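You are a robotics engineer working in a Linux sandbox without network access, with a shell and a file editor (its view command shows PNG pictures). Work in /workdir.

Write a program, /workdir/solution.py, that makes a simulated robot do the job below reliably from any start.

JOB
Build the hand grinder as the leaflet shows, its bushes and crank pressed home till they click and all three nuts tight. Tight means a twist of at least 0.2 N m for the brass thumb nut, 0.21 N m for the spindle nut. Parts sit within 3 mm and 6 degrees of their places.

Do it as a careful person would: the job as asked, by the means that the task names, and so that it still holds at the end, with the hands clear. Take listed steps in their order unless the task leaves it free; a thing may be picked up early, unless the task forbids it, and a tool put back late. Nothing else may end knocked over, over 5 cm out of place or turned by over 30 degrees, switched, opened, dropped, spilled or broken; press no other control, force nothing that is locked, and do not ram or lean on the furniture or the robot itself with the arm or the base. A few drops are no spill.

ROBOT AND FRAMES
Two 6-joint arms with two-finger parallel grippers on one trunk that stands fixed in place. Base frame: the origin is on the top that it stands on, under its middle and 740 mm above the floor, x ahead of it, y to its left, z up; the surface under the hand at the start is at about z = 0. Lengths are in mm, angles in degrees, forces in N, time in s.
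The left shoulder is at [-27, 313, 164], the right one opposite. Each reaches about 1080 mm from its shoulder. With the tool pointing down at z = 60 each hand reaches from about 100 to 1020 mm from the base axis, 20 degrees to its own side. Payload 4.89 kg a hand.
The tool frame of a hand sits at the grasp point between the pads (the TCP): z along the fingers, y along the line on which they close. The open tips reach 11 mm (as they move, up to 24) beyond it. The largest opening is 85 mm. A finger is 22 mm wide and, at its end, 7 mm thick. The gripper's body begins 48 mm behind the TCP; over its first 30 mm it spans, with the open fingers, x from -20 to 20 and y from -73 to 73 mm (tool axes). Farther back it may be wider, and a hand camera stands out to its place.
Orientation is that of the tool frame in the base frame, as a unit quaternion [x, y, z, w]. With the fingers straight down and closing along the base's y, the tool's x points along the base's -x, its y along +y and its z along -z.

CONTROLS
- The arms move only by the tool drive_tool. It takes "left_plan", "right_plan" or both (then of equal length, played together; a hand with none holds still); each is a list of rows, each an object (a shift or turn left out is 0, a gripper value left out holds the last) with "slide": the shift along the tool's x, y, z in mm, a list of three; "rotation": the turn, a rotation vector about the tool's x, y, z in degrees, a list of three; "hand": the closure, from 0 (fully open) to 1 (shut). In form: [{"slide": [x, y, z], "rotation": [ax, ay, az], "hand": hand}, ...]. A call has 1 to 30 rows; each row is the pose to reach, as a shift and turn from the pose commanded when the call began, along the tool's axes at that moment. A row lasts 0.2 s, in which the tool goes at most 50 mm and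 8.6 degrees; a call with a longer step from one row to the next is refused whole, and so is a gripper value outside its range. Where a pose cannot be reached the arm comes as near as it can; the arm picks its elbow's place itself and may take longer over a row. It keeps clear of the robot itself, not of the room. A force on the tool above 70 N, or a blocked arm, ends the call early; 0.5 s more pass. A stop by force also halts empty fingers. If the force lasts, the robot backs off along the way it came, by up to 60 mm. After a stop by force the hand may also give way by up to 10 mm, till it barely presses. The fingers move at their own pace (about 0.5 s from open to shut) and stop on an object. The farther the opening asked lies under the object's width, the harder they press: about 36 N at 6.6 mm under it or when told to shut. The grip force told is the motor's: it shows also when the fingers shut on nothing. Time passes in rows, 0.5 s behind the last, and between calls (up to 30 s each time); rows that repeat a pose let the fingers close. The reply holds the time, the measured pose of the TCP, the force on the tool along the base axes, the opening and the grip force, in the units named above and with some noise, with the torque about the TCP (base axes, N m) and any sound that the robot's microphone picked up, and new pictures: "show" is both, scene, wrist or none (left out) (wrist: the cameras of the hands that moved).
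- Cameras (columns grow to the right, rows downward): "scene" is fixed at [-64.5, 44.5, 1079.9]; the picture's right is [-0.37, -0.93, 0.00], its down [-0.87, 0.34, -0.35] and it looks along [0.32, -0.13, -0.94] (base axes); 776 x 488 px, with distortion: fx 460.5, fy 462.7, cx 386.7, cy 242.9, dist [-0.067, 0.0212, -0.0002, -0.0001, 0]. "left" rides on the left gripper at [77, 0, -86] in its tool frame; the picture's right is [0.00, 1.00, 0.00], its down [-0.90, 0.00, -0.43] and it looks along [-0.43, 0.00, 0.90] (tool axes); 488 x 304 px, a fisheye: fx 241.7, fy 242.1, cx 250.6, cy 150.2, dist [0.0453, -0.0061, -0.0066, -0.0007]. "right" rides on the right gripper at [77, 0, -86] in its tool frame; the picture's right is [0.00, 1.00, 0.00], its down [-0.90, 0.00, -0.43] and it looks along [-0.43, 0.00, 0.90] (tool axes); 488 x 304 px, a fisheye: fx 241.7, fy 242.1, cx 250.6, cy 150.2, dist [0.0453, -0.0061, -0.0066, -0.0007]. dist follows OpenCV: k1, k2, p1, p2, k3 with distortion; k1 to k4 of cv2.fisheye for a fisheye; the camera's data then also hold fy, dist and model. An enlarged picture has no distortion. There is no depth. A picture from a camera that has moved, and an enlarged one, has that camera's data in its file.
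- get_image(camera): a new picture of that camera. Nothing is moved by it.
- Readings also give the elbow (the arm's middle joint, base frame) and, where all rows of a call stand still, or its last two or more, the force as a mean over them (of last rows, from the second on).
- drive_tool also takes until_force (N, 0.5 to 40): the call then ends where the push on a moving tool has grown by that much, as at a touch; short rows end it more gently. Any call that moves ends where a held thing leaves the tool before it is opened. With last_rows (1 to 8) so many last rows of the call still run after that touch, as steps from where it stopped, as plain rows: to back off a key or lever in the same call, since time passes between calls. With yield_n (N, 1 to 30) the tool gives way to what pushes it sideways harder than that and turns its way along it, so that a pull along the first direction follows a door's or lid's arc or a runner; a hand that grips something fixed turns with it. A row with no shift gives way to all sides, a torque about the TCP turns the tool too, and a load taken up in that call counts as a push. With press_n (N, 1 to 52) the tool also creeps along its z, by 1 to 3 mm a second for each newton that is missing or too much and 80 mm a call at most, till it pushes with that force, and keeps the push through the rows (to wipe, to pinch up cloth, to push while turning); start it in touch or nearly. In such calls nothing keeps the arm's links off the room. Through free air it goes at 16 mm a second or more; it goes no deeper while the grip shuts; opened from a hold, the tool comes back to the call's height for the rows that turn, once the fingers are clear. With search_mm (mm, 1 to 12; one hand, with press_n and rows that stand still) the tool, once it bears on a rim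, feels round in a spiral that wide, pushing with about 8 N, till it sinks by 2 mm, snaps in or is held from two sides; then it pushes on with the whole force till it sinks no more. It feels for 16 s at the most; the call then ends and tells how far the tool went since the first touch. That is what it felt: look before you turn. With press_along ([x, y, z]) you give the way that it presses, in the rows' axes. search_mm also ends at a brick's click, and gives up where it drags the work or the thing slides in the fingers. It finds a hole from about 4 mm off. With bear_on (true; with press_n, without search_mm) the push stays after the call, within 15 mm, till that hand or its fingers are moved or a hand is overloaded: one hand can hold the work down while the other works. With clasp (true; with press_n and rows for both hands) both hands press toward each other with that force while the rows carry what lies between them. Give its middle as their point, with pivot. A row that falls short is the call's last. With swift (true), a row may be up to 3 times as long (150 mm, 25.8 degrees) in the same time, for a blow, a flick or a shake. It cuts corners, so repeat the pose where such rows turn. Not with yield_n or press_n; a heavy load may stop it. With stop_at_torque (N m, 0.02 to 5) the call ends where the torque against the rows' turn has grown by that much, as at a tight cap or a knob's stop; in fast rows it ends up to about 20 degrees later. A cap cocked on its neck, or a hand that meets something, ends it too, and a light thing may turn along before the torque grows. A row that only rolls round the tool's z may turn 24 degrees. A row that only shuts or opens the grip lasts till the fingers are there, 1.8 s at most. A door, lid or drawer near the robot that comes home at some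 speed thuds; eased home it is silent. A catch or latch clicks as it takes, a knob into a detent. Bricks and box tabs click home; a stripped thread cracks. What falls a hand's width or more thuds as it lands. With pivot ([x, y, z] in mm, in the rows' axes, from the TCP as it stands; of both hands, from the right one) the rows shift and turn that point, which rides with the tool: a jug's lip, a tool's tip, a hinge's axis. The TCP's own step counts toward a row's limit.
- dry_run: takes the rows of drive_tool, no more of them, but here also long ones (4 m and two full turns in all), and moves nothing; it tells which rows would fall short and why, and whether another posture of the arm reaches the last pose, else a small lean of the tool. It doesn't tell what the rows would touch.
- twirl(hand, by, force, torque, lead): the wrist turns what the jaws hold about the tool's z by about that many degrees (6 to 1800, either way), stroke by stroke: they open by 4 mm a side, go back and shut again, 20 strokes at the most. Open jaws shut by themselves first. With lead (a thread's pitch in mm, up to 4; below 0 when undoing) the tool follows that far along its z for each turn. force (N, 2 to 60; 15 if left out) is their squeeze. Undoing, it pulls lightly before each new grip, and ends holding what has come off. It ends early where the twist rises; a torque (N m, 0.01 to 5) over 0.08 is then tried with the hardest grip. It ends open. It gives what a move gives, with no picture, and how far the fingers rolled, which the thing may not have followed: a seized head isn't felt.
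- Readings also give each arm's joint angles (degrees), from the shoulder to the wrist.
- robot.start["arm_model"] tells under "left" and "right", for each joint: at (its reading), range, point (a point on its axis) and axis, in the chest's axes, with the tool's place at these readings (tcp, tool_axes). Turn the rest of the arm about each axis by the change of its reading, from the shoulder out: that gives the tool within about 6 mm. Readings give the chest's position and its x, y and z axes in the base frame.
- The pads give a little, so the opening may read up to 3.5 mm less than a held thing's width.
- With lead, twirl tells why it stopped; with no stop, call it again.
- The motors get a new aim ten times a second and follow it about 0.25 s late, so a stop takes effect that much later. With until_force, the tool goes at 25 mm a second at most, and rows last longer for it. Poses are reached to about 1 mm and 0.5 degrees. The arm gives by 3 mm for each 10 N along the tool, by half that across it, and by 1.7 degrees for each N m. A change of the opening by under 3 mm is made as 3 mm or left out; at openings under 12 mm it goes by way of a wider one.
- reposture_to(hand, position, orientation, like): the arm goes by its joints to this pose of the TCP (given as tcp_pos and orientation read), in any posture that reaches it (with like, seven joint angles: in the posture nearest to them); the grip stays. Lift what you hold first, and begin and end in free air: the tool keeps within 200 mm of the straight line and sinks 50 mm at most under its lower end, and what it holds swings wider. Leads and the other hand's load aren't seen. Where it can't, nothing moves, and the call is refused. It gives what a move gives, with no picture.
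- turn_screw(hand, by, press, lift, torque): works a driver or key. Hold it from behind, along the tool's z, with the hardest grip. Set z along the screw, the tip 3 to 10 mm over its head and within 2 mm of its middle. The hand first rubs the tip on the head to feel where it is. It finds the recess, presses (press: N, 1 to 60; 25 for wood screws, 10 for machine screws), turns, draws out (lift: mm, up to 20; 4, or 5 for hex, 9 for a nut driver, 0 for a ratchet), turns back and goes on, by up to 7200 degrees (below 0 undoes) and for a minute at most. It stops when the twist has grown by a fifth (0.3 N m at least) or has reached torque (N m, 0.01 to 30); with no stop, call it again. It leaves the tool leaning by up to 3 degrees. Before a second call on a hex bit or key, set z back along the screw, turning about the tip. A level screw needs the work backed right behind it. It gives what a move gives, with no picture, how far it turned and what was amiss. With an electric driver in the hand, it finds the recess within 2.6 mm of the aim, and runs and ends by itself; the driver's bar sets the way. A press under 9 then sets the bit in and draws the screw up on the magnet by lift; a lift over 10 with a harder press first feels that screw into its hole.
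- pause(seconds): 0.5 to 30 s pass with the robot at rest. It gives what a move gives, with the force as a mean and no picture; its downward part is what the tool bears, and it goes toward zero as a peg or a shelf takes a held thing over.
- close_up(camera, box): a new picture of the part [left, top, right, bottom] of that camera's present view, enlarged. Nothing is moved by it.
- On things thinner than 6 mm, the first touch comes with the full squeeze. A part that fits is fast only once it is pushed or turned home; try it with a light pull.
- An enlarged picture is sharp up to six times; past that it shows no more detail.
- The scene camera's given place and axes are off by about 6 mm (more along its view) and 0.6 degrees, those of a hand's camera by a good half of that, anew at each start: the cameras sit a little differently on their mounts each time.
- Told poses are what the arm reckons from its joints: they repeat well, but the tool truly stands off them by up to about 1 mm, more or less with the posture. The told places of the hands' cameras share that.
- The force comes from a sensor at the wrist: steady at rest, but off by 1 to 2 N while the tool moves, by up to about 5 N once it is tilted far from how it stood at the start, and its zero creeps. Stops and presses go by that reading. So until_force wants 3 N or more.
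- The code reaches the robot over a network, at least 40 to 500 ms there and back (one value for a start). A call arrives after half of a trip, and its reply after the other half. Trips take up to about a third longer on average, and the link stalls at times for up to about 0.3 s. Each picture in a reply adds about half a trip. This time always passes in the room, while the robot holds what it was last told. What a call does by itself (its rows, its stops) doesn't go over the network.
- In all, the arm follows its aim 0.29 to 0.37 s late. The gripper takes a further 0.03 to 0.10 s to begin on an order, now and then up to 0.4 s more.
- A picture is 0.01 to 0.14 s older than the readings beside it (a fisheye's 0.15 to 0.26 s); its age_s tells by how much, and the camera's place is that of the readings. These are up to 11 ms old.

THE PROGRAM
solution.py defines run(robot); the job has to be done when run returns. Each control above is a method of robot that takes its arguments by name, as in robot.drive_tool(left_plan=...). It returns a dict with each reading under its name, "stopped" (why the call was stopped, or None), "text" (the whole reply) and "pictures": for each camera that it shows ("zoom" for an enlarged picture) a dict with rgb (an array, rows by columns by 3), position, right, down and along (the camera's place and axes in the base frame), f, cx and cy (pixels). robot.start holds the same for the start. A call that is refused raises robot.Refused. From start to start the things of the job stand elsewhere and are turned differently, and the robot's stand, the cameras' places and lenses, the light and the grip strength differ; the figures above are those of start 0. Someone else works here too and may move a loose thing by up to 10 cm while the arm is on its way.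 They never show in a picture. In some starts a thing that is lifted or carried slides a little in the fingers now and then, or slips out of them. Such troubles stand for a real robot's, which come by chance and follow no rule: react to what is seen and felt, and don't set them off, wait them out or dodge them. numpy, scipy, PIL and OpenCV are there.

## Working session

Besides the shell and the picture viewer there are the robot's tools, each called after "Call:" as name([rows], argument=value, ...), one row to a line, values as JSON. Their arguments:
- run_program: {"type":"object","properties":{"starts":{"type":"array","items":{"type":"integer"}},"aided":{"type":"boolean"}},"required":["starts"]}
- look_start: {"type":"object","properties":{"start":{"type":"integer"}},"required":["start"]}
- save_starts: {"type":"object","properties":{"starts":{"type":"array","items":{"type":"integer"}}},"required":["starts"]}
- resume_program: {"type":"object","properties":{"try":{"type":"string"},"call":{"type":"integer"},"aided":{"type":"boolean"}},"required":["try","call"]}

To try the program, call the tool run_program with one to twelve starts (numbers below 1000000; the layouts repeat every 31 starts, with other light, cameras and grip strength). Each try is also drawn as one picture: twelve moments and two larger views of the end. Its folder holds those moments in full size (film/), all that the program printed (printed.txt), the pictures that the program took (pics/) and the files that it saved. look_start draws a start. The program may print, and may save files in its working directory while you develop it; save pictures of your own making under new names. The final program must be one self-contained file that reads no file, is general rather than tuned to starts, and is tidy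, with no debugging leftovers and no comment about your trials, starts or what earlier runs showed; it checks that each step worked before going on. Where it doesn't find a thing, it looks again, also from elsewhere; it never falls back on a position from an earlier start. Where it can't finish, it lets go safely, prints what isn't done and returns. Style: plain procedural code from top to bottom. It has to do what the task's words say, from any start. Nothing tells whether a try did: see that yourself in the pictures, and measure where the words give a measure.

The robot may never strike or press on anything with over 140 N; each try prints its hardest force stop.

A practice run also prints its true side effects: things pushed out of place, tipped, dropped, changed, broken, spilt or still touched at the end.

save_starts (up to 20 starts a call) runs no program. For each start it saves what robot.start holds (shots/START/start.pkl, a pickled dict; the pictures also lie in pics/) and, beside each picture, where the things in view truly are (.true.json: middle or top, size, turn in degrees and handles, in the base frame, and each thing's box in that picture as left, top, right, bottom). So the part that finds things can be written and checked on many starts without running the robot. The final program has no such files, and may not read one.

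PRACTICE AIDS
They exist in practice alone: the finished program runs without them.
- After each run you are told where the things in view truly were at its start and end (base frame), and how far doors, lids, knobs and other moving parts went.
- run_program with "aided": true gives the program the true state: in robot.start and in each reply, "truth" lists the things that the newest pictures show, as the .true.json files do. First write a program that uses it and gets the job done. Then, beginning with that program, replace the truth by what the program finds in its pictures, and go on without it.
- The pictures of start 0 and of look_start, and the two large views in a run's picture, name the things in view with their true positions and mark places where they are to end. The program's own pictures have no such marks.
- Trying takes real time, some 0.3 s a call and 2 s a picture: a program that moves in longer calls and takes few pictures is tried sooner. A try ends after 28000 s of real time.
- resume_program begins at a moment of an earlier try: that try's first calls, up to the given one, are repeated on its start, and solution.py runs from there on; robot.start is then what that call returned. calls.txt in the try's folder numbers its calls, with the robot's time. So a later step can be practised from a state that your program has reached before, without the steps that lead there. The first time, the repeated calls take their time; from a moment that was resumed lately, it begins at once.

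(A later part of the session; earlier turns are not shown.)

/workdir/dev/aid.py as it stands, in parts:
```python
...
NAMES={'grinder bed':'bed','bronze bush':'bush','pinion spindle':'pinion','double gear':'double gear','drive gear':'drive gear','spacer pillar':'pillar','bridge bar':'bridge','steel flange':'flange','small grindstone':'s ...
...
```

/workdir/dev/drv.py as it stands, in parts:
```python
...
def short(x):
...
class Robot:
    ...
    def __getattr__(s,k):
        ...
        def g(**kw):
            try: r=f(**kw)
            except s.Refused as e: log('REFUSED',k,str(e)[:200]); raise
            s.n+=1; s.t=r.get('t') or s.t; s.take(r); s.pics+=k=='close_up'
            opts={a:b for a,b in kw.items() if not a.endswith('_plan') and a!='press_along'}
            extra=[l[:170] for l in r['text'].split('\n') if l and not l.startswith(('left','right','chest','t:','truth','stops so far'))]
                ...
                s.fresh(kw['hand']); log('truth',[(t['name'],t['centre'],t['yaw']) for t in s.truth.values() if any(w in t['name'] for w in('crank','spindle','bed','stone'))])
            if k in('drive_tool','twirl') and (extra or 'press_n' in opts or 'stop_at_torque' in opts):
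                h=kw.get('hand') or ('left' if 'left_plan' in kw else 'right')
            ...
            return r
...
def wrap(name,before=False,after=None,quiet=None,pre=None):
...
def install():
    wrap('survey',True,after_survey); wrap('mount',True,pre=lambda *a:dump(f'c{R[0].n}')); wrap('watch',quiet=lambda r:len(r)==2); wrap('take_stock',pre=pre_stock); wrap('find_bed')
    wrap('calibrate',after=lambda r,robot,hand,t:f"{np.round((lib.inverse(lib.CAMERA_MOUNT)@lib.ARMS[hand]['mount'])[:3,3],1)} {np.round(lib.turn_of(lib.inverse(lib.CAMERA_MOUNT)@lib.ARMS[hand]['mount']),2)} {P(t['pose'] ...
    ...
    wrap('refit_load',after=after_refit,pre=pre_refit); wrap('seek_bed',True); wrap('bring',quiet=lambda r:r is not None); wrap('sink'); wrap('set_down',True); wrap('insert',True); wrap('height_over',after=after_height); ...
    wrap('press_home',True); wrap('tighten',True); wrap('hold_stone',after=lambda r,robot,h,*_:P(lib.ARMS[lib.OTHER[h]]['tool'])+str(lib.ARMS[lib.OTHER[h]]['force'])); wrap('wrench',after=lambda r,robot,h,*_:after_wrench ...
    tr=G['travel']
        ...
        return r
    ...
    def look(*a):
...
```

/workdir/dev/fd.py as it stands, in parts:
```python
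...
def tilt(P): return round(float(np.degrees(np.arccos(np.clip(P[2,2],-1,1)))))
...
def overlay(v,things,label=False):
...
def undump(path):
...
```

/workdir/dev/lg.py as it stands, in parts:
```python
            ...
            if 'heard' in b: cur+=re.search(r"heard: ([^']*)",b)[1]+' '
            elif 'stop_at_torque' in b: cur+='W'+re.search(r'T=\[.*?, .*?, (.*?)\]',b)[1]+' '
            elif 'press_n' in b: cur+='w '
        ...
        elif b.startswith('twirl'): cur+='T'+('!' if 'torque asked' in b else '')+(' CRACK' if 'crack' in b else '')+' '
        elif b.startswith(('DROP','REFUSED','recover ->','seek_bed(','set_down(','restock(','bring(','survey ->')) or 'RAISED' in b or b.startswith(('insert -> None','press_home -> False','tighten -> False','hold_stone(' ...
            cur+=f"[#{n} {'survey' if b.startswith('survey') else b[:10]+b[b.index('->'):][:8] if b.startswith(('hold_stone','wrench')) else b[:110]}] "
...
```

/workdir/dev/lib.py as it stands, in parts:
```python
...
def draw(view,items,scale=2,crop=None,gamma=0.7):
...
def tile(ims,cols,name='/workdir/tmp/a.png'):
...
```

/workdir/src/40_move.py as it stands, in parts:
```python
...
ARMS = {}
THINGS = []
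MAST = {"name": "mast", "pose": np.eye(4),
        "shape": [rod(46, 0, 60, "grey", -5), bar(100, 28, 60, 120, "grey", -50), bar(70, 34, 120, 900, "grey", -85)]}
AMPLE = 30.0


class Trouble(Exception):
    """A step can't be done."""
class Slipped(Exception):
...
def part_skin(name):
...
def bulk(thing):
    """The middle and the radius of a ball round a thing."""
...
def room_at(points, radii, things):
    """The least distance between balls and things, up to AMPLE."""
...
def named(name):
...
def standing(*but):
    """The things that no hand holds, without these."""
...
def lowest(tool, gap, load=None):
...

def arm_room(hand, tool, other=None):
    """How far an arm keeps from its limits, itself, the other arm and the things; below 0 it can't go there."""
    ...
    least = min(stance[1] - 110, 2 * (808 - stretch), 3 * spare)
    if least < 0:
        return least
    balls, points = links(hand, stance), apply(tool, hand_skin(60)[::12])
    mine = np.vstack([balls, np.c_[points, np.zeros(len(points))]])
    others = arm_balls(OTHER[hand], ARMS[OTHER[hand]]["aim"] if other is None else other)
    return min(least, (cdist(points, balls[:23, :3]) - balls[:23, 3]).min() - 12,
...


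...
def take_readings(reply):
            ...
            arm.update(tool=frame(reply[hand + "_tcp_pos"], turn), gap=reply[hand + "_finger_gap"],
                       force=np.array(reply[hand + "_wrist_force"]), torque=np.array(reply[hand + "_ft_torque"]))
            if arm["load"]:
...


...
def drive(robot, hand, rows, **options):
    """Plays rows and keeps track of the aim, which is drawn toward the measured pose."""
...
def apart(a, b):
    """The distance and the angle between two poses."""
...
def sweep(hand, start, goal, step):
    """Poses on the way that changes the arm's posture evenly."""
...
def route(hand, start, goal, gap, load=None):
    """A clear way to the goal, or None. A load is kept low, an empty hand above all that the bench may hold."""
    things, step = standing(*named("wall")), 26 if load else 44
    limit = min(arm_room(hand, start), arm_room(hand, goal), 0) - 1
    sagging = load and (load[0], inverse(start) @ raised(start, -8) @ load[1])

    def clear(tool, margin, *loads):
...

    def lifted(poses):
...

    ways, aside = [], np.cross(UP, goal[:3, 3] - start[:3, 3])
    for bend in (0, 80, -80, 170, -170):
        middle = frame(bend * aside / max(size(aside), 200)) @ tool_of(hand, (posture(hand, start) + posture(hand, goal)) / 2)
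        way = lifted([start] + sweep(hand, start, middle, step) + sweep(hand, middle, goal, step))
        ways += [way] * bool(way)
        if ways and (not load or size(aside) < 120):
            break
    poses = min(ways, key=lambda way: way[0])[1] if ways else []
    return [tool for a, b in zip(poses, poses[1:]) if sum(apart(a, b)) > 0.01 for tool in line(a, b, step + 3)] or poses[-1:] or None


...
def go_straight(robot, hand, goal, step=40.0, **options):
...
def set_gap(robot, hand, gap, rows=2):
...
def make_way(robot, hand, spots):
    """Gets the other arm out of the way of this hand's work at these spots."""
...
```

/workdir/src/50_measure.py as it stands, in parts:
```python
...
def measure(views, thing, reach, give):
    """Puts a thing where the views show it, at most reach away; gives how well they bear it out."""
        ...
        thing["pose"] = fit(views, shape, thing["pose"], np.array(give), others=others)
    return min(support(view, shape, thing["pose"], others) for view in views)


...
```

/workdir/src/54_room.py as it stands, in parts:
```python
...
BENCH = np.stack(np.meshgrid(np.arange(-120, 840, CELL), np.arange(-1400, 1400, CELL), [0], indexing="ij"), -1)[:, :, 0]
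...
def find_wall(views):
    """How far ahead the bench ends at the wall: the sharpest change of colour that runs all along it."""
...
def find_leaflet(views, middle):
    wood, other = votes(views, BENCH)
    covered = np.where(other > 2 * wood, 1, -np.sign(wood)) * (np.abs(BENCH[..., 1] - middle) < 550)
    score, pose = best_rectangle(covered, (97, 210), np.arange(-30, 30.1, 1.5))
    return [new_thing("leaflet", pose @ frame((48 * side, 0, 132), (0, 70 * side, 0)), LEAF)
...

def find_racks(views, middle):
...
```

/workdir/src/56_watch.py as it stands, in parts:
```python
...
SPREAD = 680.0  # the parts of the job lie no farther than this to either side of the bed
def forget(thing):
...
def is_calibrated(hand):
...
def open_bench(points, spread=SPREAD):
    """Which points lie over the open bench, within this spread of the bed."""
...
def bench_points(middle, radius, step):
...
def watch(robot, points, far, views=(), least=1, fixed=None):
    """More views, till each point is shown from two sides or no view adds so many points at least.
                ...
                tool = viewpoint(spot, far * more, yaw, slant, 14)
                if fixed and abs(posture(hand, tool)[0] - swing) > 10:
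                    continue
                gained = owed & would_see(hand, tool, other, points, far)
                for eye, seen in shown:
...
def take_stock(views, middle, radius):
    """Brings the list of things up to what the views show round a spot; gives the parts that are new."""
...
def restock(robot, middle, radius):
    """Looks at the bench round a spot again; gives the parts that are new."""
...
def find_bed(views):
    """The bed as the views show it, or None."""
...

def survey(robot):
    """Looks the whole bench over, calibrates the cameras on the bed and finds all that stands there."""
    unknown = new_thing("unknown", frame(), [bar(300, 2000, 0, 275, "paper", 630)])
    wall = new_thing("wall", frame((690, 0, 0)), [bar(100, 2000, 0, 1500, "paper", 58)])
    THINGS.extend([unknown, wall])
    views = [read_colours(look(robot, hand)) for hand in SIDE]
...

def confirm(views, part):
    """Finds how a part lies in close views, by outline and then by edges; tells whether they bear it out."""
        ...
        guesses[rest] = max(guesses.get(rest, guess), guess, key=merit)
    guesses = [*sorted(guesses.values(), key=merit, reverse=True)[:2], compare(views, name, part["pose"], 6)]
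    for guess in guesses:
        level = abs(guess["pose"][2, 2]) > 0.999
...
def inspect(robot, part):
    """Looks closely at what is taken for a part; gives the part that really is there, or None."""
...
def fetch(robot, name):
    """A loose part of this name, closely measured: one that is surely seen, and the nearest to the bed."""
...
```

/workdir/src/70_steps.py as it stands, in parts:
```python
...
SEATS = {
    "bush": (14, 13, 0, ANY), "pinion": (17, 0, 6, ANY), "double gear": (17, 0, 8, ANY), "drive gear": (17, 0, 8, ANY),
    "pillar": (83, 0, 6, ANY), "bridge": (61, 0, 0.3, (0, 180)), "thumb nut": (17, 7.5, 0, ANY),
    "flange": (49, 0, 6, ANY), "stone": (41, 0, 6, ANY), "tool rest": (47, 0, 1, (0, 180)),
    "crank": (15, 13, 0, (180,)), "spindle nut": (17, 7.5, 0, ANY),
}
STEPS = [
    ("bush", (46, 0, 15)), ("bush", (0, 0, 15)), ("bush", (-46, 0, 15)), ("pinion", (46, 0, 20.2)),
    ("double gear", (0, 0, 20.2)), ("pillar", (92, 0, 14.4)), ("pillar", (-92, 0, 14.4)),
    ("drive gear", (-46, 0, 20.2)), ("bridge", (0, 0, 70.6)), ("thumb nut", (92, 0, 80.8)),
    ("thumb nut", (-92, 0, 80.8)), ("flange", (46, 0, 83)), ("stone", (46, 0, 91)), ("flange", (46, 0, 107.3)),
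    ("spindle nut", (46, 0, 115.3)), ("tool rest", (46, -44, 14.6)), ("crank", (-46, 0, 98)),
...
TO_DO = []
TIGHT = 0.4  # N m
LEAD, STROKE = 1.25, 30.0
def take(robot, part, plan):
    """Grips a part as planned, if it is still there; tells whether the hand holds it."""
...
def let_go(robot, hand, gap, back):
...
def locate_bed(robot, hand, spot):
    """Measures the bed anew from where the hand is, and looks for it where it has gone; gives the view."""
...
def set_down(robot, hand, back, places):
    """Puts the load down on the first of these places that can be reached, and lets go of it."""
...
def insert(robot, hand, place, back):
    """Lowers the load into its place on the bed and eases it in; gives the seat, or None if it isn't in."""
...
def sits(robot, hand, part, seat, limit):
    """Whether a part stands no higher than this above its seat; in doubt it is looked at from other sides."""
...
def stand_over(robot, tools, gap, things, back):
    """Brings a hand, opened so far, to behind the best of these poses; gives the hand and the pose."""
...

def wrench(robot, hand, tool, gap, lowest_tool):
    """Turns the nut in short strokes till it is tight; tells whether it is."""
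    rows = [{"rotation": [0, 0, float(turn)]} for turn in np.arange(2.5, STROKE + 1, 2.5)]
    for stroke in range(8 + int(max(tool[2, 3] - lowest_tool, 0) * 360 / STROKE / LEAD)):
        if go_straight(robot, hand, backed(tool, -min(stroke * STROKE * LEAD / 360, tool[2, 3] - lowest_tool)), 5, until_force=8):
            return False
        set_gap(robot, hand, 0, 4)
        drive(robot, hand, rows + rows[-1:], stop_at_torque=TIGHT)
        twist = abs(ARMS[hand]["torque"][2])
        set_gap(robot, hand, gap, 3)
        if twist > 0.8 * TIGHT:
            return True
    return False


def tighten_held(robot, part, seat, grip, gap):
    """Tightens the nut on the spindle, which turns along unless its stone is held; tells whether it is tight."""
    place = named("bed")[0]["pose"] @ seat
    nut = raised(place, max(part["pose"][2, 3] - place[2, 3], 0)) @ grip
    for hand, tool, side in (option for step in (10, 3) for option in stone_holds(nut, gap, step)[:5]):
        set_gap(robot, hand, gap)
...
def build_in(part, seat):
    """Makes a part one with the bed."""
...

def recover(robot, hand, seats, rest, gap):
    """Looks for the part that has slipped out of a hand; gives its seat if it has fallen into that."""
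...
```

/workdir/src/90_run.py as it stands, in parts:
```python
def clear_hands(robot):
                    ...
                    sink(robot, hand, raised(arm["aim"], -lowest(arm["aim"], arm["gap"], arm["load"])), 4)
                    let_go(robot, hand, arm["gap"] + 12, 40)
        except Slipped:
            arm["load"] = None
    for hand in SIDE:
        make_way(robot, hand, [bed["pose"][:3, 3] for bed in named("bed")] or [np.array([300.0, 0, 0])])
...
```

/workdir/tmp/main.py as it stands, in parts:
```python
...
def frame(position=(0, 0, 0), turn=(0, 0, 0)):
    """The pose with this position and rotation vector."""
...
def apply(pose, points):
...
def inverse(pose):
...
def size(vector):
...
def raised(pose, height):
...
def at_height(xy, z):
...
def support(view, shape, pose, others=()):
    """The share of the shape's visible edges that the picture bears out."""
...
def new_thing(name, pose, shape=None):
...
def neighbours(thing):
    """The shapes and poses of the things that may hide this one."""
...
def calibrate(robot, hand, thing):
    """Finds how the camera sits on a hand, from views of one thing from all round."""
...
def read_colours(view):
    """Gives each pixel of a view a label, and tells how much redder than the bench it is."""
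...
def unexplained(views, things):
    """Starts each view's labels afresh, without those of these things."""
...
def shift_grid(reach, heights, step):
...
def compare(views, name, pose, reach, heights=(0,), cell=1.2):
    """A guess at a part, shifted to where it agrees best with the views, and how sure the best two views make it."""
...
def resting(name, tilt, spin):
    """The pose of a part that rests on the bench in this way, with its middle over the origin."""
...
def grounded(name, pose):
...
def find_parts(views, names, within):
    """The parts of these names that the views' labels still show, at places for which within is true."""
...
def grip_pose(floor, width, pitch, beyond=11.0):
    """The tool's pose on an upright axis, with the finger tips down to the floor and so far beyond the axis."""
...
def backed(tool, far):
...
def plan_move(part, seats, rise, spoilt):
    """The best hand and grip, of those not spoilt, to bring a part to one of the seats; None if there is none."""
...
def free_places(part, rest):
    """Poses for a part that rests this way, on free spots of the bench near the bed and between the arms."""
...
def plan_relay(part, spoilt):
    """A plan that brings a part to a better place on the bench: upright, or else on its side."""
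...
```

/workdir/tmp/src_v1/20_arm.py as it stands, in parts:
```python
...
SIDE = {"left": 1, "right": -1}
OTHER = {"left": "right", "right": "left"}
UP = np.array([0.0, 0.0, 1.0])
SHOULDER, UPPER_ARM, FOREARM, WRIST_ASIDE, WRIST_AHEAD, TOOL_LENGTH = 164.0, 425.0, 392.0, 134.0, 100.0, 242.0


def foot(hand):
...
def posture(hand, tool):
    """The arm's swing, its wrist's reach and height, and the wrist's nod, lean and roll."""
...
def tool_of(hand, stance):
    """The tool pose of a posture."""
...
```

```bash
cd /workdir; python - <<'E'
import re
def sub(f,a,b):
    s=open(f).read(); assert s.count(a)==1,(f,a,s.count(a)); open(f,'w').write(s.replace(a,b))
sub('src/20_arm.py','''TOOL_LENGTH = 164.0, 425.0, 392.0, 134.0, 100.0, 242.0
''','''TOOL_LENGTH = 164.0, 425.0, 392.0, 134.0, 100.0, 242.0
HOUSING, HOUSING_ASIDE = 90.0, 140.0  # a ball round the shoulder's housing, which swings low over the bench
''')
sub('src/40_move.py','''AMPLE = 30.0
''','''FEET = {"name": "feet", "pose": np.eye(4), "shape": [rod(76, 0, 110, "grey", *foot(hand)[:2]) for hand in SIDE]}
AMPLE = 30.0
''')
sub('src/40_move.py','''def arm_room(hand, tool, other=None):''','''def swings_freely(hand, swing):
    """Whether the shoulder's housing passes all things as the arm swings there, or at least comes no nearer."""
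    angles = np.radians(np.linspace(posture(hand, ARMS[hand]["aim"])[0], swing, 40) - 90 * SIDE[hand])
    middles = foot(hand) + at_height(HOUSING_ASIDE * np.c_[np.cos(angles), np.sin(angles)], SHOULDER)
    least = room_at(middles, HOUSING, standing())
    return least > 0 or least > room_at(middles[:1], HOUSING, standing()) - 1


def arm_room(hand, tool, other=None):''')
sub('src/40_move.py','''    if least < 0:
        return least
    balls, points''','''    if least < 0:
        return least
    if not swings_freely(hand, stance[0]):
        return -np.inf
    balls, points''')
sub('src/40_move.py','''    things, step = standing(*named("wall")), 26 if load else 44
    limit = min(arm_room(hand, start), arm_room(hand, goal), 0) - 1
''','''    things, step = standing(*named("wall")) + [MAST, FEET], 26 if load else 44
    limit = min(arm_room(hand, start), max(arm_room(hand, goal), -10), 0) - 1
''')
sub('src/40_move.py','''    ways, aside = [], np.cross(UP, goal[:3, 3] - start[:3, 3])
    for bend in (0, 80, -80, 170, -170):
        middle = frame(bend * aside / max(size(aside), 200)) @ tool_of(hand, (posture(hand, start) + posture(hand, goal)) / 2)
        way = lifted([start] + sweep(hand, start, middle, step) + sweep(hand, middle, goal, step))
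        ways += [way] * bool(way)
        if ways and (not load or size(aside) < 120):
            break
''','''    ends, aside, ways = (posture(hand, start), posture(hand, goal)), np.cross(UP, goal[:3, 3] - start[:3, 3]), []
    halfway = tool_of(hand, sum(ends) / 2)
    bent = [[frame(bend * aside / max(size(aside), 200)) @ halfway] for bend in (0, 80, -80, 170, -170)]
    drawn_in = [[tool_of(hand, np.array([end[0], reach, 610, *end[3:5] * bool(load), end[5]])) for end in ends]
                for reach in (420, 280)]
    for stops in bent + drawn_in:
        if ways and (not load or size(aside) < 120 or len(stops) > 1):
            break
        way = lifted([start] + [tool for a, b in zip([start] + stops, stops + [goal]) for tool in sweep(hand, a, b, step)])
        ways += [way] * bool(way)
''')
sub('src/40_move.py','''force=np.array(reply[hand + "_wrist_force"]), torque=np.array(reply[hand + "_ft_torque"]))''','''grip=reply[hand + "_grip_force"], twist=reply[hand + "_ft_torque"][2])''')
sub('src/54_room.py','''    covered = np.where(other > 2 * wood, 1, -np.sign(wood)) * (np.abs(BENCH[..., 1] - middle) < 550)
''','''    behind = (np.abs(BENCH[..., 1] - middle) < 550) & (BENCH[..., 0] > 400)
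    covered = np.where(other > 2 * wood, 1, -np.sign(wood)) * behind
''')
sub('src/56_watch.py','''                if fixed and abs(posture(hand, tool)[0] - swing) > 10:
                    continue
''','''                if fixed:
                    tool = tool_of(hand, np.r_[swing, posture(hand, tool)[1:]])
''')
s=open('src/56_watch.py').read()
a=s.index('def survey(robot):'); b=s.index('def confirm(')
s=s[:a]+'''def wall_at(x):
    return new_thing("wall", frame((x, 0, 0)), [bar(100, 2000, 0, 1500, "paper", 58)])


def look_at_feet(robot):
    """Finds what stands near the feet of the arms before these swing; gives the views."""
    THINGS.extend([new_thing("unknown", frame(), [bar(300, 2000, 0, 275, "paper", 630)]), wall_at(690)])
    views = [read_colours(look(robot, hand)) for hand in SIDE]
    for hand in SIDE:
        views = watch(robot, bench_points(foot(hand), 240, 40), 460, views, 3, fixed=hand)
    unexplained(views, [])
    THINGS.extend(find_parts(views, list(SHAPES), lambda at: open_bench(at) and min(
        size((at - foot(hand))[:2]) for hand in SIDE) < 350))
    return views


def survey(robot, views=()):
    """Looks the whole bench over, calibrates the cameras on the bed and finds anew all that stands there."""
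    for thing in standing(*named("unknown"), *named("wall"), *named("leaflet")):
        thing["name"] = "glimpse"
    for radius in (600, 1100):
        views = watch(robot, bench_points((250, 0), radius, 50), 460, views, 8)
        bed = find_bed(views)
        if bed and bed["sure"] > 0.6:
            break
    if not bed:
        raise Trouble("the bed isn't found")
    THINGS.append(bed)
    middle = bed["pose"][:3, 3]
    views = watch(robot, bench_points(middle, 900, 50), 460, views, 4)
    unexplained(views, [])
    beyond = [bar(half, 1000, 0, high, "paper", 1060 - half, middle[1] + side * (SPREAD + 1020))
              for half, high in ((300, 275), (450, 90)) for side in (-1, 1)]
    THINGS[:] = [bed, new_thing("unknown", frame(), beyond), wall_at(find_wall(views)),
                 *find_leaflet(views, middle[1]), *named("glimpse")]
    for hand in sorted(SIDE, key=lambda hand: size(middle - foot(hand))):
        if size(middle - foot(hand)) < 850 and not is_calibrated(hand):
            make_way(robot, hand, [middle])
            calibrate(robot, hand, bed)
    for view in views:
        view.update(pose=view["tool"] @ ARMS[view["hand"]]["mount"], slack=ARMS[view["hand"]]["slack"] + 0.5)
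    THINGS[:] = standing(*named("glimpse")) + find_racks(views, middle[1])
    take_stock(views, middle, 1300)


'''+s[b:]
open('src/56_watch.py','w').write(s)

s=open('src/70_steps.py').read()
a=s.index('def wrench('); b=s.index('def tighten_held(')
s=s[:a]+'''def wrench(robot, hand, tool, gap, lowest_tool):
    """Turns the nut in short strokes and feels the twist at the end of each; tells whether it is tight."""
    arm, turns, firm = ARMS[hand], np.linspace(0, STROKE, 7)[1:].tolist(), 0
    if go_straight(robot, hand, tool, 5, until_force=8):
        return False
    for _ in range(12 + int(max(tool[2, 3] - lowest_tool, 0) * 360 / STROKE / LEAD)):
        idle = arm["twist"]
        set_gap(robot, hand, 0, 4)
        drive(robot, hand, [{"rotation": [0, 0, turn]} for turn in turns + [STROKE] * 3])
        twist = arm["twist"] - idle
        set_gap(robot, hand, gap, 3)
        firm += twist > 0.7 * TIGHT
        if twist > TIGHT or firm > 1:
            return True
        down = STROKE * LEAD / 360 * bool(arm["tool"][2, 3] > lowest_tool)
        drive(robot, hand, [{"rotation": [0, 0, -turn], "slide": [0, 0, down]} for turn in turns + [STROKE] * 2])
    return False


'''+s[b:]
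a=s.index('def recover('); 
s=s[:a]+'''def recover(robot, hand, seats, gap):
    """Looks for the part that has slipped out of a hand; gives its seat if it has fallen into that."""
    arm, bed = ARMS[hand], named("bed")[0]
    part, arm["load"] = arm["load"][0], None
    set_gap(robot, hand, gap)
    go_straight(robot, hand, backed(arm["aim"], 50), 15)
    for seat in sorted(seats, key=lambda seat: sum(apart(bed["pose"] @ seat, part["pose"])))[:1]:
        above = size((bed["pose"] @ seat - part["pose"])[:2, 3]) < 12
        if above and sits(robot, hand, part, seat, SEATS[part["name"]][1] + 2.8):
            return seat
    forget(part)
    go_straight(robot, hand, raised(arm["aim"], max(140 - lowest(arm["aim"], 0), 0)))
    set_gap(robot, hand, 85)
    for radius in (130, 320, 900):
        if any(found["name"] == part["name"] for found in restock(robot, bulk(part)[0], radius)):
            break
    return None


def put_in(robot, part, place, spoilt):
    """Takes a part to its place, if any, or else to a better spot on the bench; gives the seat that it is in."""
    name, bed = part["name"], named("bed")[0]
    depth, rest, _, turns = SEATS[name]
    seats = [frame(place, (0, 0, turn)) for turn in turns if place]
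    direct = place and plan_move(part, [bed["pose"] @ seat for seat in seats], min(depth, 131 - place[2]) + 12, spoilt)
    plan = direct or plan_relay(part, spoilt)
    if plan is None:
        spoilt.clear()
        restock(robot, bulk(part)[0], 130)
        return None
    hand, back = plan["hand"], plan["back"]
    spoilt.append((hand, plan["pose"] @ plan["grip"]))
    try:
        if not take(robot, part, plan):
            return None
        go_straight(robot, hand, raised(ARMS[hand]["aim"], 24), 8)
        seat = insert(robot, hand, place, back) if direct else None
        if seat is not None:
            let_go(robot, hand, plan["width"] + 7, back + 10)
            return seat if sits(robot, hand, part, seat, rest + 2.8) else None
        places = free_places(part, resting(name, 180 * (part["pose"][2, 2] < -0.5), 0)) if direct else plan["seats"]
        if not set_down(robot, hand, back, places) and not set_down(robot, hand, back, [plan["pose"]]):
            raise Trouble(f"the {name} can't be put down")
        return None
    except Slipped:
        spoilt.pop()
        return recover(robot, hand, seats, plan["width"] + 7)


def mount(robot, name, place):
    """Does one step: fetches a part, puts it in its place, makes it fast and checks it."""
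    spoilt = []
    for _ in range(12):
        part = fetch(robot, name)
        seat = put_in(robot, part, place, spoilt)
        if seat is not None and (not SEATS[name][1] or (tighten if "nut" in name else press_home)(robot, part, seat)):
            build_in(part, seat)
            return
    raise Trouble(f"the {name} doesn't go into its place")


# ------------------------------------------------------------------ making room for the shoulders


def shoulder_room(points):
    """How far points keep from the rings that the housings of the shoulders sweep."""
    out = np.array([np.linalg.norm((points - foot(hand))[:, :2], axis=1) for hand in SIDE])
    return np.hypot(out - HOUSING_ASIDE, points[:, 2] - SHOULDER).min() - HOUSING


def in_the_way():
    """The loose parts that keep an arm from swinging."""
    return [part for part in standing() if part["name"] in SEATS
            and shoulder_room(apply(part["pose"], part_skin(part["name"]))) < 0]


def clear_shoulders(robot):
    """Moves the loose parts that keep an arm from swinging to free spots; tells whether there were any."""
    spoilt, count = [], len(in_the_way())
    for attempt in range(3 * count):
        parts = in_the_way()
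        part = parts and inspect(robot, parts[attempt % len(parts)])
        if any(part is other for other in in_the_way()):
            put_in(robot, part, None, spoilt)
    return count > 0


def shift_bed(robot):
    """Slides the bed a little by its socket if the grinder would keep an arm from swinging; tells whether it did."""
    bed = named("bed")[0]
    grinder = np.vstack([apply(raised(frame(place, (0, 0, SEATS[name][3][0])), SEATS[name][1]), part_skin(name)[::3])
                         for name, place in STEPS if place[2] > 70])

    def room(move):
        beside = room_at(apply(bed["pose"] @ move, part_skin("bed")[::3]), 0, standing(bed) + [MAST, FEET])
        return min(shoulder_room(apply(bed["pose"] @ move, grinder)), beside - 3)

    if shoulder_room(apply(bed["pose"], grinder)) > 3:
        return False
    move = max((frame(shift, (0, 0, turn)) for shift in shift_grid(42, (0,), 7) for turn in (-20, 0, 20)),
               key=lambda move: room(move) - sum(apart(move, np.eye(4))) / 20)
    grips = [frame((46, -44, 0), (0, 0, turn)) @ grip_pose(38, 22, pitch) for turn in range(0, 360, 90) for pitch in (0, 25, -25)]
    hand, tool = stand_over(robot, [bed["pose"] @ grip for grip in grips], 36, standing(), 45)
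    grip = inverse(bed["pose"]) @ tool
    if locate_bed(robot, hand, bed["pose"][:3, 3]):
        go_straight(robot, hand, backed(bed["pose"] @ grip, 32))
        if not go_straight(robot, hand, bed["pose"] @ grip, 5, until_force=8):
            set_gap(robot, hand, 0, 4)
            go_straight(robot, hand, bed["pose"] @ move @ grip, 4, until_force=25)
            bed["pose"] = ARMS[hand]["tool"] @ inverse(grip)
        let_go(robot, hand, 36, 45)
    return True
'''
open('src/70_steps.py','w').write(s)
sub('src/90_run.py','''        survey(robot)
        while TO_DO:
            mount(robot, *TO_DO[0])
            TO_DO.pop(0)
''','''        survey(robot, look_at_feet(robot))
        if clear_shoulders(robot) | shift_bed(robot):
            survey(robot)
        while TO_DO:
            clear_shoulders(robot)
            mount(robot, *TO_DO[0])
            TO_DO.pop(0)
''')
sub('src/90_run.py','''                    let_go(robot, hand, arm["gap"] + 12, 40)
        except''','''                    let_go(robot, hand, arm["gap"] + 12, 40)
            elif arm["grip"] > 10 and arm["gap"] > 3:
                let_go(robot, hand, arm["gap"] + 12, 70)
        except''')
sub('dev/drv.py',"+str(lib.ARMS[lib.OTHER[h]]['force'])","")
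sub('dev/drv.py',"    wrap('survey',True,after_survey);","    wrap('look_at_feet',True,after=lambda r,robot:' '.join(short(t) for t in lib.THINGS[2:])); wrap('clear_shoulders',quiet=lambda r:not r); wrap('shift_bed',quiet=lambda r:not r,after=lambda r,robot:short(lib.named('bed')[0]))\n    wrap('survey',True,after_survey);")
sub('dev/drv.py',"if k in('drive_tool','twirl') and (extra or 'press_n' in opts or 'stop_at_torque' in opts):","extra=[e for e in extra if not e.startswith('hardest')]; rows=kw.get('left_plan') or kw.get('right_plan') or [{}]\n            if k=='drive_tool' and rows[-1]=={'rotation':[0,0,lib.STROKE]}: opts['stroke']=1\n            if k in('drive_tool','twirl') and (extra or 'press_n' in opts or 'stroke' in opts):")
sub('dev/lg.py',"elif 'stop_at_torque' in b","elif 'leant' in b: cur+=f'LEANT#{n} '\n            elif 'stop_at_torque' in b or 'stroke' in b")
sub('dev/lg.py',"'survey ->'))","'survey ->','shift_bed(','clear_shoulders(','look_at_feet ->'))")
E
grep -n '"force"\|"torque"' src/*.py
cat > tmp/t5.py <<'E'
import sys; sys.path.insert(0,'dev')
from fd import *
for n in (228,363):
    d=undump(f'runs/038_start2/i{n}.pkl'); part=[t for t in THINGS if t['name']==d['thing']['name'] and size(t['pose']-d['thing']['pose'])<1e-6][0]
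    V=d['views']; print(n,part['name'],part['pose'][:3,3],[(v['hand'],v['slack']) for v in V],[(t['centre'],t['tilt']) for t in d['truth'] if NAMES.get(t['name'])==part['name']])
    print(confirm(V,part),part['sure'],part['pose'][:3,3],tilt(part['pose']))
    ims=globals().setdefault('ims',[])
    ims+=[draw(v,[(part['shape'],part['pose'],neighbours(part))],2,400) for v in V[:2]]
tile(ims,4)
E
python tmp/t5.py
```

```text
228 spindle nut [ 440.76  -757.46    44.908] [('right', 1.5), ('right', 1.5)] []
False 0.5549781960277742 [ 440.812 -754.377   43.926] 85
363 drive gear [ 392.817 -376.342    2.   ] [('right', 1.5), ('right', 1.5)] [([393.0, -376.0, 46.0], 0)]
False 0.5898345584460725 [ 392.856 -377.117    0.04 ] 0
```

View /workdir/tmp/a.png

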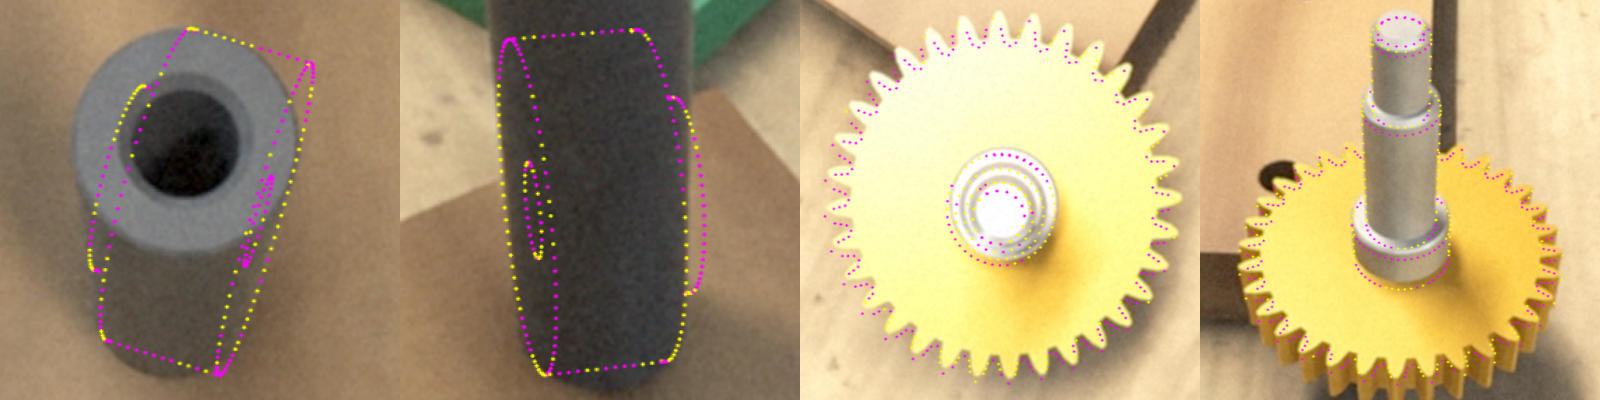

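```bash
cd /workdir; grep -n "calibrate" runs/038_start2/log.txt | cut -c1-200; awk -F'[][ ]' '$2>=221 && $2<=234' runs/038_start2/log.txt | cut -c1-230; awk -F'[][ ]' '$2>=357 && $2<=363' runs/038_start2/log.txt | cut -c1-230; cat src/30_fit.py
```

```text
7:[66 91s]  calibrate(right bed(320.6,-565.7,-0.0 t0.0 y-87)s0.84) -> True [-0.2  3.1  9.3] [0.26 0.52 0.54] (321.0,-563.9,-0.0 t0.0 y-87)  
[221 313s]   height_over(right double gear(321.0,-564.5,20.7 t0.2 y48)s0.88 (0.0,0.0,20.2 t0.0 y135)) -> 0.70 true[321.0, -564.0, 54.0] tilt0 yaw-30.0 z[20.0, 88.0]  
[221 313s] mount -> None  cpu7 
[221 313s] mount(pillar [92 0 14.40]) 
[221 313s]  inspect(pillar(439.2,-750.8,14.0 t0.0 y-10)s0.56) 
[228 325s]    measure(2views pillar(433.8,-750.8,16.0 t0.0 y0)s0.56 2 [6]) -> 0.49 (434.8,-748.4,16.3 t0.8 y-0)  
[228 325s]    measure(2views pillar(426.7,-765.1,45.0 t103.6 y-135)s0.56 2 [6]) -> 0.36 (427.6,-765.2,44.8 t102.9 y-135)  
[228 325s]    measure(2views pillar(435.6,-749.6,14.0 t0.0 y-10)s0.56 2 [6]) -> 0.46 (434.7,-748.7,14.3 t1.0 y-10)  
[228 325s]   confirm(2views pillar(439.2,-750.8,14.0 t0.0 y-10)s0.56) -> False pillar(434.8,-748.4,16.3 t0.8 y-0)s0.35 true[435.0, -747.0, 50.0] tilt0 yaw-89.0 z[22.0, 78.0]  
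[228 325s]   take_stock(2views [439, -751, 42] 45.73) -> [spindle nut(440.8,-757.5,44.9 t90.0 y152)s0.58]   
[228 325s]    measure(2views spindle nut(426.3,-749.8,45.1 t91.7 y-178)s0.58 2 [6]) -> 0.38 (427.0,-747.5,45.4 t92.9 y171)  
[228 325s]    measure(2views spindle nut(436.5,-754.2,30.0 t0.0 y0)s0.58 2 [6]) -> 0.33 (435.9,-752.2,30.2 t0.2 y0)  
[228 325s]    measure(2views spindle nut(441.1,-756.5,44.3 t85.3 y98)s0.58 2 [6]) -> 0.40 (440.8,-754.4,43.9 t85.3 y99)  
[228 325s]   confirm(2views spindle nut(440.8,-757.5,44.9 t90.0 y152)s0.58) -> False spindle nut(440.8,-754.4,43.9 t85.3 y99)s0.55   
[228 325s]  inspect -> None   
[228 325s]  inspect(pillar(435.6,-802.0,22.0 t0.0 y0)s0.53) 
[234 330s]    measure(2views pillar(435.6,-802.0,22.0 t0.0 y0)s0.53 2 [6]) -> 0.79 (435.9,-802.4,21.9 t0.0 y-0)  
[234 330s]   confirm(2views pillar(435.6,-802.0,22.0 t0.0 y0)s0.53) -> True pillar(435.9,-802.4,21.9 t0.0 y-0)s0.71 true[436.0, -802.0, 50.0] tilt0 yaw-89.0 z[22.0, 78.0]  
[234 330s]  inspect -> pillar(435.9,-802.4,21.9 t0.0 y-0)s0.71   
[234 330s]  plan_move(pillar(435.9,-802.4,21.9 t0.0 y-0)s0.71 [24] 95 []) -> plan[right c43 w18 b48 pitch0 tool(435.9,-802.4,76.3 t180.0 y121)]  cpu4 
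[357 510s]   height_over(right pillar(316.0,-472.5,14.7 t0.2 y48)s0.57 (-92.0,0.0,14.4 t0.0 y135)) -> -0.15 true[316.0, -472.0, 43.0] tilt0 yaw-41.0 z[15.0, 71.0]  
[357 510s] mount -> None  cpu22 
[357 510s] mount(drive gear [-46 0 20.20]) 
[357 510s]  inspect(drive gear(392.6,-375.3,-0.0 t0.0 y7)s0.72) 
[363 515s]    measure(2views drive gear(392.6,-375.3,0.0 t0.0 y0)s0.72 2 [6]) -> 0.43 (393.0,-377.1,0.1 t0.0 y0)  
[363 515s]    measure(2views drive gear(411.5,-378.5,-1.3 t27.4 y158)s0.72 2 [6]) -> 0.24 (410.1,-379.3,-1.9 t26.0 y159)  
[363 515s]    measure(2views drive gear(392.6,-375.3,0.0 t0.0 y7)s0.72 2 [6]) -> 0.37 (394.3,-375.2,-0.0 t0.0 y7)  
[363 515s]   confirm(2views drive gear(392.6,-375.3,-0.0 t0.0 y7)s0.72) -> False drive gear(393.0,-377.1,0.1 t0.0 y0)s0.59 true[393.0, -376.0, 46.0] tilt0 yaw65.0 z[0.0, 92.0]  
[363 515s]   take_stock(2views [393, -375, 46] 79.53) -> [drive gear(392.8,-376.3,2.0 t0.0 y8)s0.58]   
[363 515s]    measure(2views drive gear(392.8,-376.3,0.0 t0.0 y0)s0.58 2 [6]) -> 0.43 (392.9,-377.1,0.0 t0.0 y0)  
[363 515s]    measure(2views drive gear(411.7,-378.9,-1.2 t27.7 y161)s0.58 2 [6]) -> 0.26 (412.3,-378.8,-1.9 t25.9 y162)  
[363 515s]    measure(2views drive gear(392.8,-376.3,0.0 t0.0 y8)s0.58 2 [6]) -> 0.39 (394.0,-376.5,0.0 t0.0 y8)  
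[363 515s]   confirm(2views drive gear(392.8,-376.3,2.0 t0.0 y8)s0.58) -> False drive gear(392.9,-377.1,0.0 t0.0 y0)s0.59 true[393.0, -376.0, 46.0] tilt0 yaw65.0 z[0.0, 92.0]  
[363 515s]  inspect -> None   
[363 515s]  restock([321, -564, 0] 900) 
# ------------------------------------------------------------------ fitting shapes to pictures
# A view is an undistorted picture with its camera's pose and the hand that is in it.


def project(view, points):
    local = apply(inverse(view["pose"]), points)
    return local[:, :2] / np.maximum(local[:, 2:], 1.0) * view["f"] + view["centre"]


def on_level(view, pixels, z):
    """Where the rays through these pixels meet the level plane at height z."""
    rays = np.c_[(np.atleast_2d(pixels) - view["centre"]) / view["f"], np.ones(len(np.atleast_2d(pixels)))]
    rays = rays @ view["pose"][:3, :3].T
    eye = view["pose"][:3, 3]
    return eye + rays * ((z - eye[2]) / np.minimum(rays[:, 2], -0.05))[:, None]


def in_sight(view, points, blockers):
    """Which points lie inside the picture and behind none of the (shape, pose) blockers."""
    pixels = project(view, points)
    seen = np.all((pixels > 4) & (pixels < np.array(view["smooth"].shape[1::-1]) - 5), axis=1)
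    for shape, pose in list(blockers) + view["blockers"]:
        back = inverse(pose)
        seen[seen] = ~hidden(shape, apply(back, points[seen]), apply(back, view["pose"][:3, 3]))
    return seen


def edges(view, shape, pose, others=()):
    """The points of a shape's edges that the view shows, and their tangents, in the shape's frame."""
    eye = apply(inverse(pose), view["pose"][:3, 3])
    step = 3.0 * size(eye) / view["f"]
    points, tangents, probes = [], [], []
    for prism in shape:
        ring, along = tooth_outline(prism) if prism["teeth"] else outline(prism, step)
        facing = prism["high"] if eye[2] > prism["high"] else prism["low"]
        for z in (facing,) if prism["teeth"] or prism["colour"] == "bore" else (prism["low"], prism["high"]):
            points.append(at_height(ring, z))
            tangents.append(at_height(along, 0))
            probes.append(points[-1] + (0, 0, (0.9 if z == prism["high"] else -0.9) * (prism["colour"] == "bore")))
        if prism["teeth"] or prism["colour"] == "bore":
            continue
        to_eye = eye[:2] - prism["at"]
        if prism["corner"] == 0:
            feet = prism["half"] * np.array([(1, 1), (1, -1), (-1, 1), (-1, -1)])
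        elif prism["corner"] == prism["half"].max() < size(to_eye):
            angle = np.arctan2(to_eye[1], to_eye[0]) + np.arccos(prism["corner"] / size(to_eye)) * np.array([-1, 1])
            feet = prism["corner"] * np.c_[np.cos(angle), np.sin(angle)]
        else:
            continue
        count = int(min(40, (prism["high"] - prism["low"]) * size(to_eye) / size(eye) / step))
        for z in prism["low"] + (np.arange(count) + 0.5) / max(count, 1) * (prism["high"] - prism["low"]):
            points.append(at_height(feet + prism["at"], z))
            tangents.append(np.tile([0.0, 0.0, 1.0], (len(feet), 1)))
            probes.append(points[-1])
    seen = in_sight(view, apply(pose, np.vstack(probes)), [(shape, pose)] + list(others))
    return np.vstack(points)[seen], np.vstack(tangents)[seen]


def pixels_and_normals(view, points, tangents):
    pixels = project(view, points)
    along = project(view, points + 0.2 * tangents) - pixels
    along /= np.maximum(np.hypot(along[:, 0], along[:, 1]), 1e-9)[:, None]
    return pixels, np.c_[-along[:, 1], along[:, 0]]


def sample(image, pixels):
    pixels = pixels.astype(np.float32)
    return cv2.remap(image, pixels[..., 0], pixels[..., 1], cv2.INTER_LINEAR, borderMode=cv2.BORDER_REPLICATE)


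def contrast(view, pixels, normals, reach):
    """How sharply the colour changes across each edge point, at offsets of -reach..reach pixels."""
    offsets = np.arange(-reach - 0.5, reach + 1.0)
    profile = sample(view["smooth"], pixels[:, None] + offsets[None, :, None] * normals[:, None])
    return np.linalg.norm(np.diff(profile, axis=1), axis=2) / (profile.mean((1, 2))[:, None] + 30)


def nearest_edges(view, pixels, normals, spread):
    """For each edge point the offset of the likeliest edge in the picture, and the trust in it."""
    reach = int(2.5 * spread) + 2
    slope = contrast(view, pixels, normals, reach)
    before, middle, after = slope[:, :-2], slope[:, 1:-1], slope[:, 2:]
    offset = np.arange(1 - reach, reach) + 0.5 * (after - before) / np.maximum(2 * middle - before - after, 1e-6)
    offset = np.clip(offset, -reach, reach)
    trust = middle ** 2 / (middle ** 2 + view["faint"] ** 2) * np.exp(-0.5 * (offset / spread) ** 2)
    trust[(middle < before) | (middle < after)] = 0
    best = (np.arange(len(pixels)), trust.argmax(1))
    return offset[best], trust[best]


def support(view, shape, pose, others=()):
    """The share of the shape's visible edges that the picture bears out."""
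    points, tangents = edges(view, shape, pose, others)
    if len(points) < 12:
        return 0.0
    pixels, normals = pixels_and_normals(view, apply(pose, points), tangents @ pose[:3, :3].T)
    spread = np.hypot(1.0, 0.3 * view["f"] / size(pose[:3, 3] - view["pose"][:3, 3]))
    return float(nearest_edges(view, pixels, normals, spread)[1].mean())


def slide_to_edges(view, shape, pose, axes, reach, others=()):
    """Tries all shifts of up to reach along two axes and gives the pose whose edges agree best."""
    points, tangents = edges(view, shape, pose, others)
    if len(points) < 12:
        return pose
    keep = slice(None, None, 1 + len(points) // 400)
    points, tangents = apply(pose, points[keep]), tangents[keep] @ pose[:3, :3].T
    pixels, normals = pixels_and_normals(view, points, tangents)
    rates = np.array([((project(view, points + axis) - pixels) * normals).sum(1) for axis in axes])
    span = int(reach * np.hypot(*rates).max()) + 2
    slope = contrast(view, pixels, normals, span)
    slope = slope ** 2 / (slope ** 2 + 4 * view["faint"] ** 2)
    steps = np.linspace(-reach, reach, 2 * min(span, 40) + 1)
    shifts = np.array([(a, b) for a in steps for b in steps if np.hypot(a, b) <= reach])
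    columns = np.clip(np.rint(shifts @ rates).astype(int) + span, 0, 2 * span)
    return frame(shifts[slope[np.arange(len(points)), columns].mean(1).argmax()] @ np.array(axes)) @ pose


def fit(views, shape, pose, give, axes=None, others=(), reach=1.3):
    """Draws a shape onto the edges within reach in the views; give is its freedom along and about the axes."""
    axes = np.eye(3) if axes is None else axes
    middle = np.mean([np.r_[p["at"], (p["low"] + p["high"]) / 2] for p in shape], axis=0)
    widest = np.clip(reach * views[0]["f"] / size(apply(pose, middle) - views[0]["pose"][:3, 3]), 3, 9)
    moved = np.zeros(6)
    for round_, spread in enumerate([*np.geomspace(widest, 1, 3 + int(widest / 2)), 1, 1]):
        if round_ % 3 == 0:
            shown = [(view, *edges(view, shape, pose, others)) for view in views]
        centre = apply(pose, middle)
        normal_matrix = np.diag(1.0 / np.maximum(give, 1e-4) ** 2)
        pull = -normal_matrix @ moved
        for view, points, tangents in shown:
            if len(points) < 6:
                continue
            points = apply(pose, points)
            pixels, normals = pixels_and_normals(view, points, tangents @ pose[:3, :3].T)
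            offset, trust = nearest_edges(view, pixels, normals, spread)
            rate = np.array([((project(view, points + 0.1 * axis) - pixels) * normals).sum(1) * 10
                             for axis in axes.T]).T
            rate = np.c_[rate, np.cross((points - centre) @ axes, rate) * np.pi / 180]
            error = np.hypot(0.8, 0.15 * view["f"] / size(centre - view["pose"][:3, 3]))
            trust *= 25 / (trust.sum() + 40) / error ** 2
            normal_matrix += rate.T @ (rate * trust[:, None])
            pull += rate.T @ (offset * trust)
        change = np.linalg.solve(normal_matrix, pull)
        moved += change
        pose = frame(centre + axes @ change[:3], axes @ change[3:]) @ frame(-centre) @ pose
    return pose
```

```bash
cd /workdir; grep -H "calibrate(" runs/03[348]*/log.txt | sed -e 's/log.txt//' -e 's/bed([^)]*)//' | cut -c6-130; python - <<'E'
def sub(f,a,b):
    s=open(f).read(); assert s.count(a)==1,(f,a,s.count(a)); open(f,'w').write(s.replace(a,b))
sub('src/50_measure.py','''    return min(support(view, shape, thing["pose"], others) for view in views)
''','''    each = [fit([view], shape, thing["pose"], np.array([0.7, 0.7, 0.7, 0, 0, 0]), others=others) for view in views]
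    return min(support(view, shape, pose, others) for view, pose in zip(views, each))
''')
sub('src/56_watch.py','''    guesses = [*sorted(guesses.values(), key=merit, reverse=True)[:2], compare(views, name, part["pose"], 6)]
''','''    upright = grounded(name, guesses[0, 0, 1]["pose"])
    guesses = [*sorted(guesses.values(), key=merit, reverse=True)[:2], compare(views, name, part["pose"], 6),
               *(compare(views, name, raised(upright, z), 14) for z in (0, RACK_TOP) if z in heights)]
''')
E
python tmp/t5.py; cat > tmp/t6.py <<'E'
import sys; sys.path.insert(0,'dev')
from fd import *
d=undump(f'runs/038_start2/i228.pkl'); forget([t for t in THINGS if t['name']=='spindle nut' and size(t['pose']-d['thing']['pose'])<1e-6][0])
part=new_thing('pillar',frame((439.2,-750.8,14))); THINGS.append(part); V=d['views']
print(confirm(V,part),part['sure'],part['pose'][:3,3],tilt(part['pose']),measure(V,part,0,(1,1,.1,.01,.01,.01)))
tile([overlay(v,[part],l) for v in V for l in (0,1)],4)
E
python tmp/t6.py
```

```text
033_start1/:[77 126s]  calibrate(right s0.90) -> True [ 0.8 -0.7  5. ] [-0.18  0.29 -0.34] (163.9,-119.2,0.0 t0.0 y19)   !1 t
033_start1/:[99 165s]  calibrate(left s0.90) -> True [ 0.6 -2.2  3.3] [-0.1   0.09  0.5 ] (164.9,-119.1,0.0 t0.0 y18)  
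033_start12/:[60 82s]  calibrate(left s0.79) -> True [-3.9 -0.6 -2.2] [ 0.36 -0.02  0.36] (280.7,29.4,0.0 t0.0 y91)  
033_start12/:[82 112s]  calibrate(right s0.79) -> True [1.9 3.  6.7] [ 0.32 -0.11  0.01] (280.9,29.7,0.0 t0.0 y91)  
034_start12/:[60 84s]  calibrate(left s0.80) -> True [-3.6 -0.5 -2.5] [ 0.41 -0.01  0.1 ] (280.9,29.4,0.0 t0.0 y91)  
034_start12/:[81 111s]  calibrate(right s0.80) -> True [1.7 2.9 6.8] [ 0.36 -0.04  0.09] (281.0,29.6,0.0 t0.0 y91)  
034_start3/:[75 104s]  calibrate(right s0.78) -> True [-0.2  0.5  2.2] [0.38 0.02 0.38] (278.6,-28.3,0.0 t0.0 y69)  
034_start3/:[96 133s]  calibrate(left s0.78) -> True [-0.2  0.5 -3.6] [ 0.28 -0.14 -0.05] (279.3,-28.6,0.0 t0.0 y69)  
034_start4/:[73 107s]  calibrate(right s0.93) -> True [ 0.7  1.4 -1.4] [-0.01 -0.08 -0.06] (196.0,-46.3,0.0 t0.0 y78)  
034_start4/:[95 139s]  calibrate(left s0.93) -> True [-0.3  1.1 -2. ] [ 0.15 -0.06 -0.14] (196.2,-45.9,0.0 t0.0 y78)  
034_start8/:[66 97s]  calibrate(right s0.86) -> True [ 0.6 -3.6  4.4] [-0.07  0.12  0.  ] (258.4,-6.5,-0.0 t0.0 y-13)  
034_start8/:[89 132s]  calibrate(left s0.86) -> True [1.8 0.8 0.2] [ 0.05  0.02 -0.04] (258.7,-6.6,-0.0 t0.0 y-13)  
038_start0/:[63 98s]  calibrate(right s0.89) -> True [-4.2  1.7  3.1] [ 0.01  0.11 -0.36] (189.1,-49.2,0.0 t0.0 y-39)  
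038_start0/:[85 131s]  calibrate(left s0.89) -> True [ 0.6  2.  -2.5] [-0.28  0.24 -0.22] (188.8,-49.6,0.0 t0.0 y-38)  
038_start13/:[49 67s]  calibrate(right s0.90) -> False [0. 0. 0.] [-0.  0.  0.] (199.8,-189.0,0.0 t0.0 y-100)  
038_start13/:[65 93s]  calibrate(left s0.90) -> True [ 3.  -0.7 -0.8] [-0.02 -0.05  0.25] (204.4,-187.3,0.0 t0.0 y-99)  
038_start19/:[64 104s]  calibrate(left s0.85) -> True [-0.9  3.2  0.6] [-0.23  0.09 -0.27] (191.2,8.9,-0.0 t0.0 y-173)  
038_start19/:[86 138s]  calibrate(right s0.85) -> True [ 1.8 -0.1  6.1] [ 0.72 -0.3   0.  ] (191.0,9.4,-0.0 t0.0 y-173)  
038_start2/:[66 91s]  calibrate(right s0.84) -> True [-0.2  3.1  9.3] [0.26 0.52 0.54] (321.0,-563.9,-0.0 t0.0 y-87)  
038_start5/:[66 122s]  calibrate(left s0.93) -> True [ 0.7 -1.7  3. ] [ 0.16 -0.07  0.28] (177.5,188.9,-0.0 t0.0 y-27)  
038_start5/:[88 158s]  calibrate(right s0.93) -> True [-0.4 -0.4 -0.4] [-0.06  0.32  0.33] (178.2,189.1,-0.0 t0.0 y-27)  
038_start7/:[69 100s]  calibrate(left s0.81) -> True [-0.9 -2.4 -2.6] [-0.35  0.16  0.13] (255.9,105.1,0.0 t0.0 y-89)  
038_start7/:[91 133s]  calibrate(right s0.81) -> True [ 0.8 -1.7  0.5] [ 0.03  0.04 -0.18] (255.3,105.1,0.0 t0.0 y-89)  
228 spindle nut [ 440.76  -757.46    44.908] [('right', 1.5), ('right', 1.5)] []
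False 0.5549781960277742 [ 440.812 -754.377   43.926] 85
363 drive gear [ 392.817 -376.342    2.   ] [('right', 1.5), ('right', 1.5)] [([393.0, -376.0, 46.0], 0)]
True 0.5901542012477693 [ 392.795 -375.742    0.227] 0
True 0.39101017751171363 [ 435.304 -747.647   21.886] 0 0.7997258396394854
```

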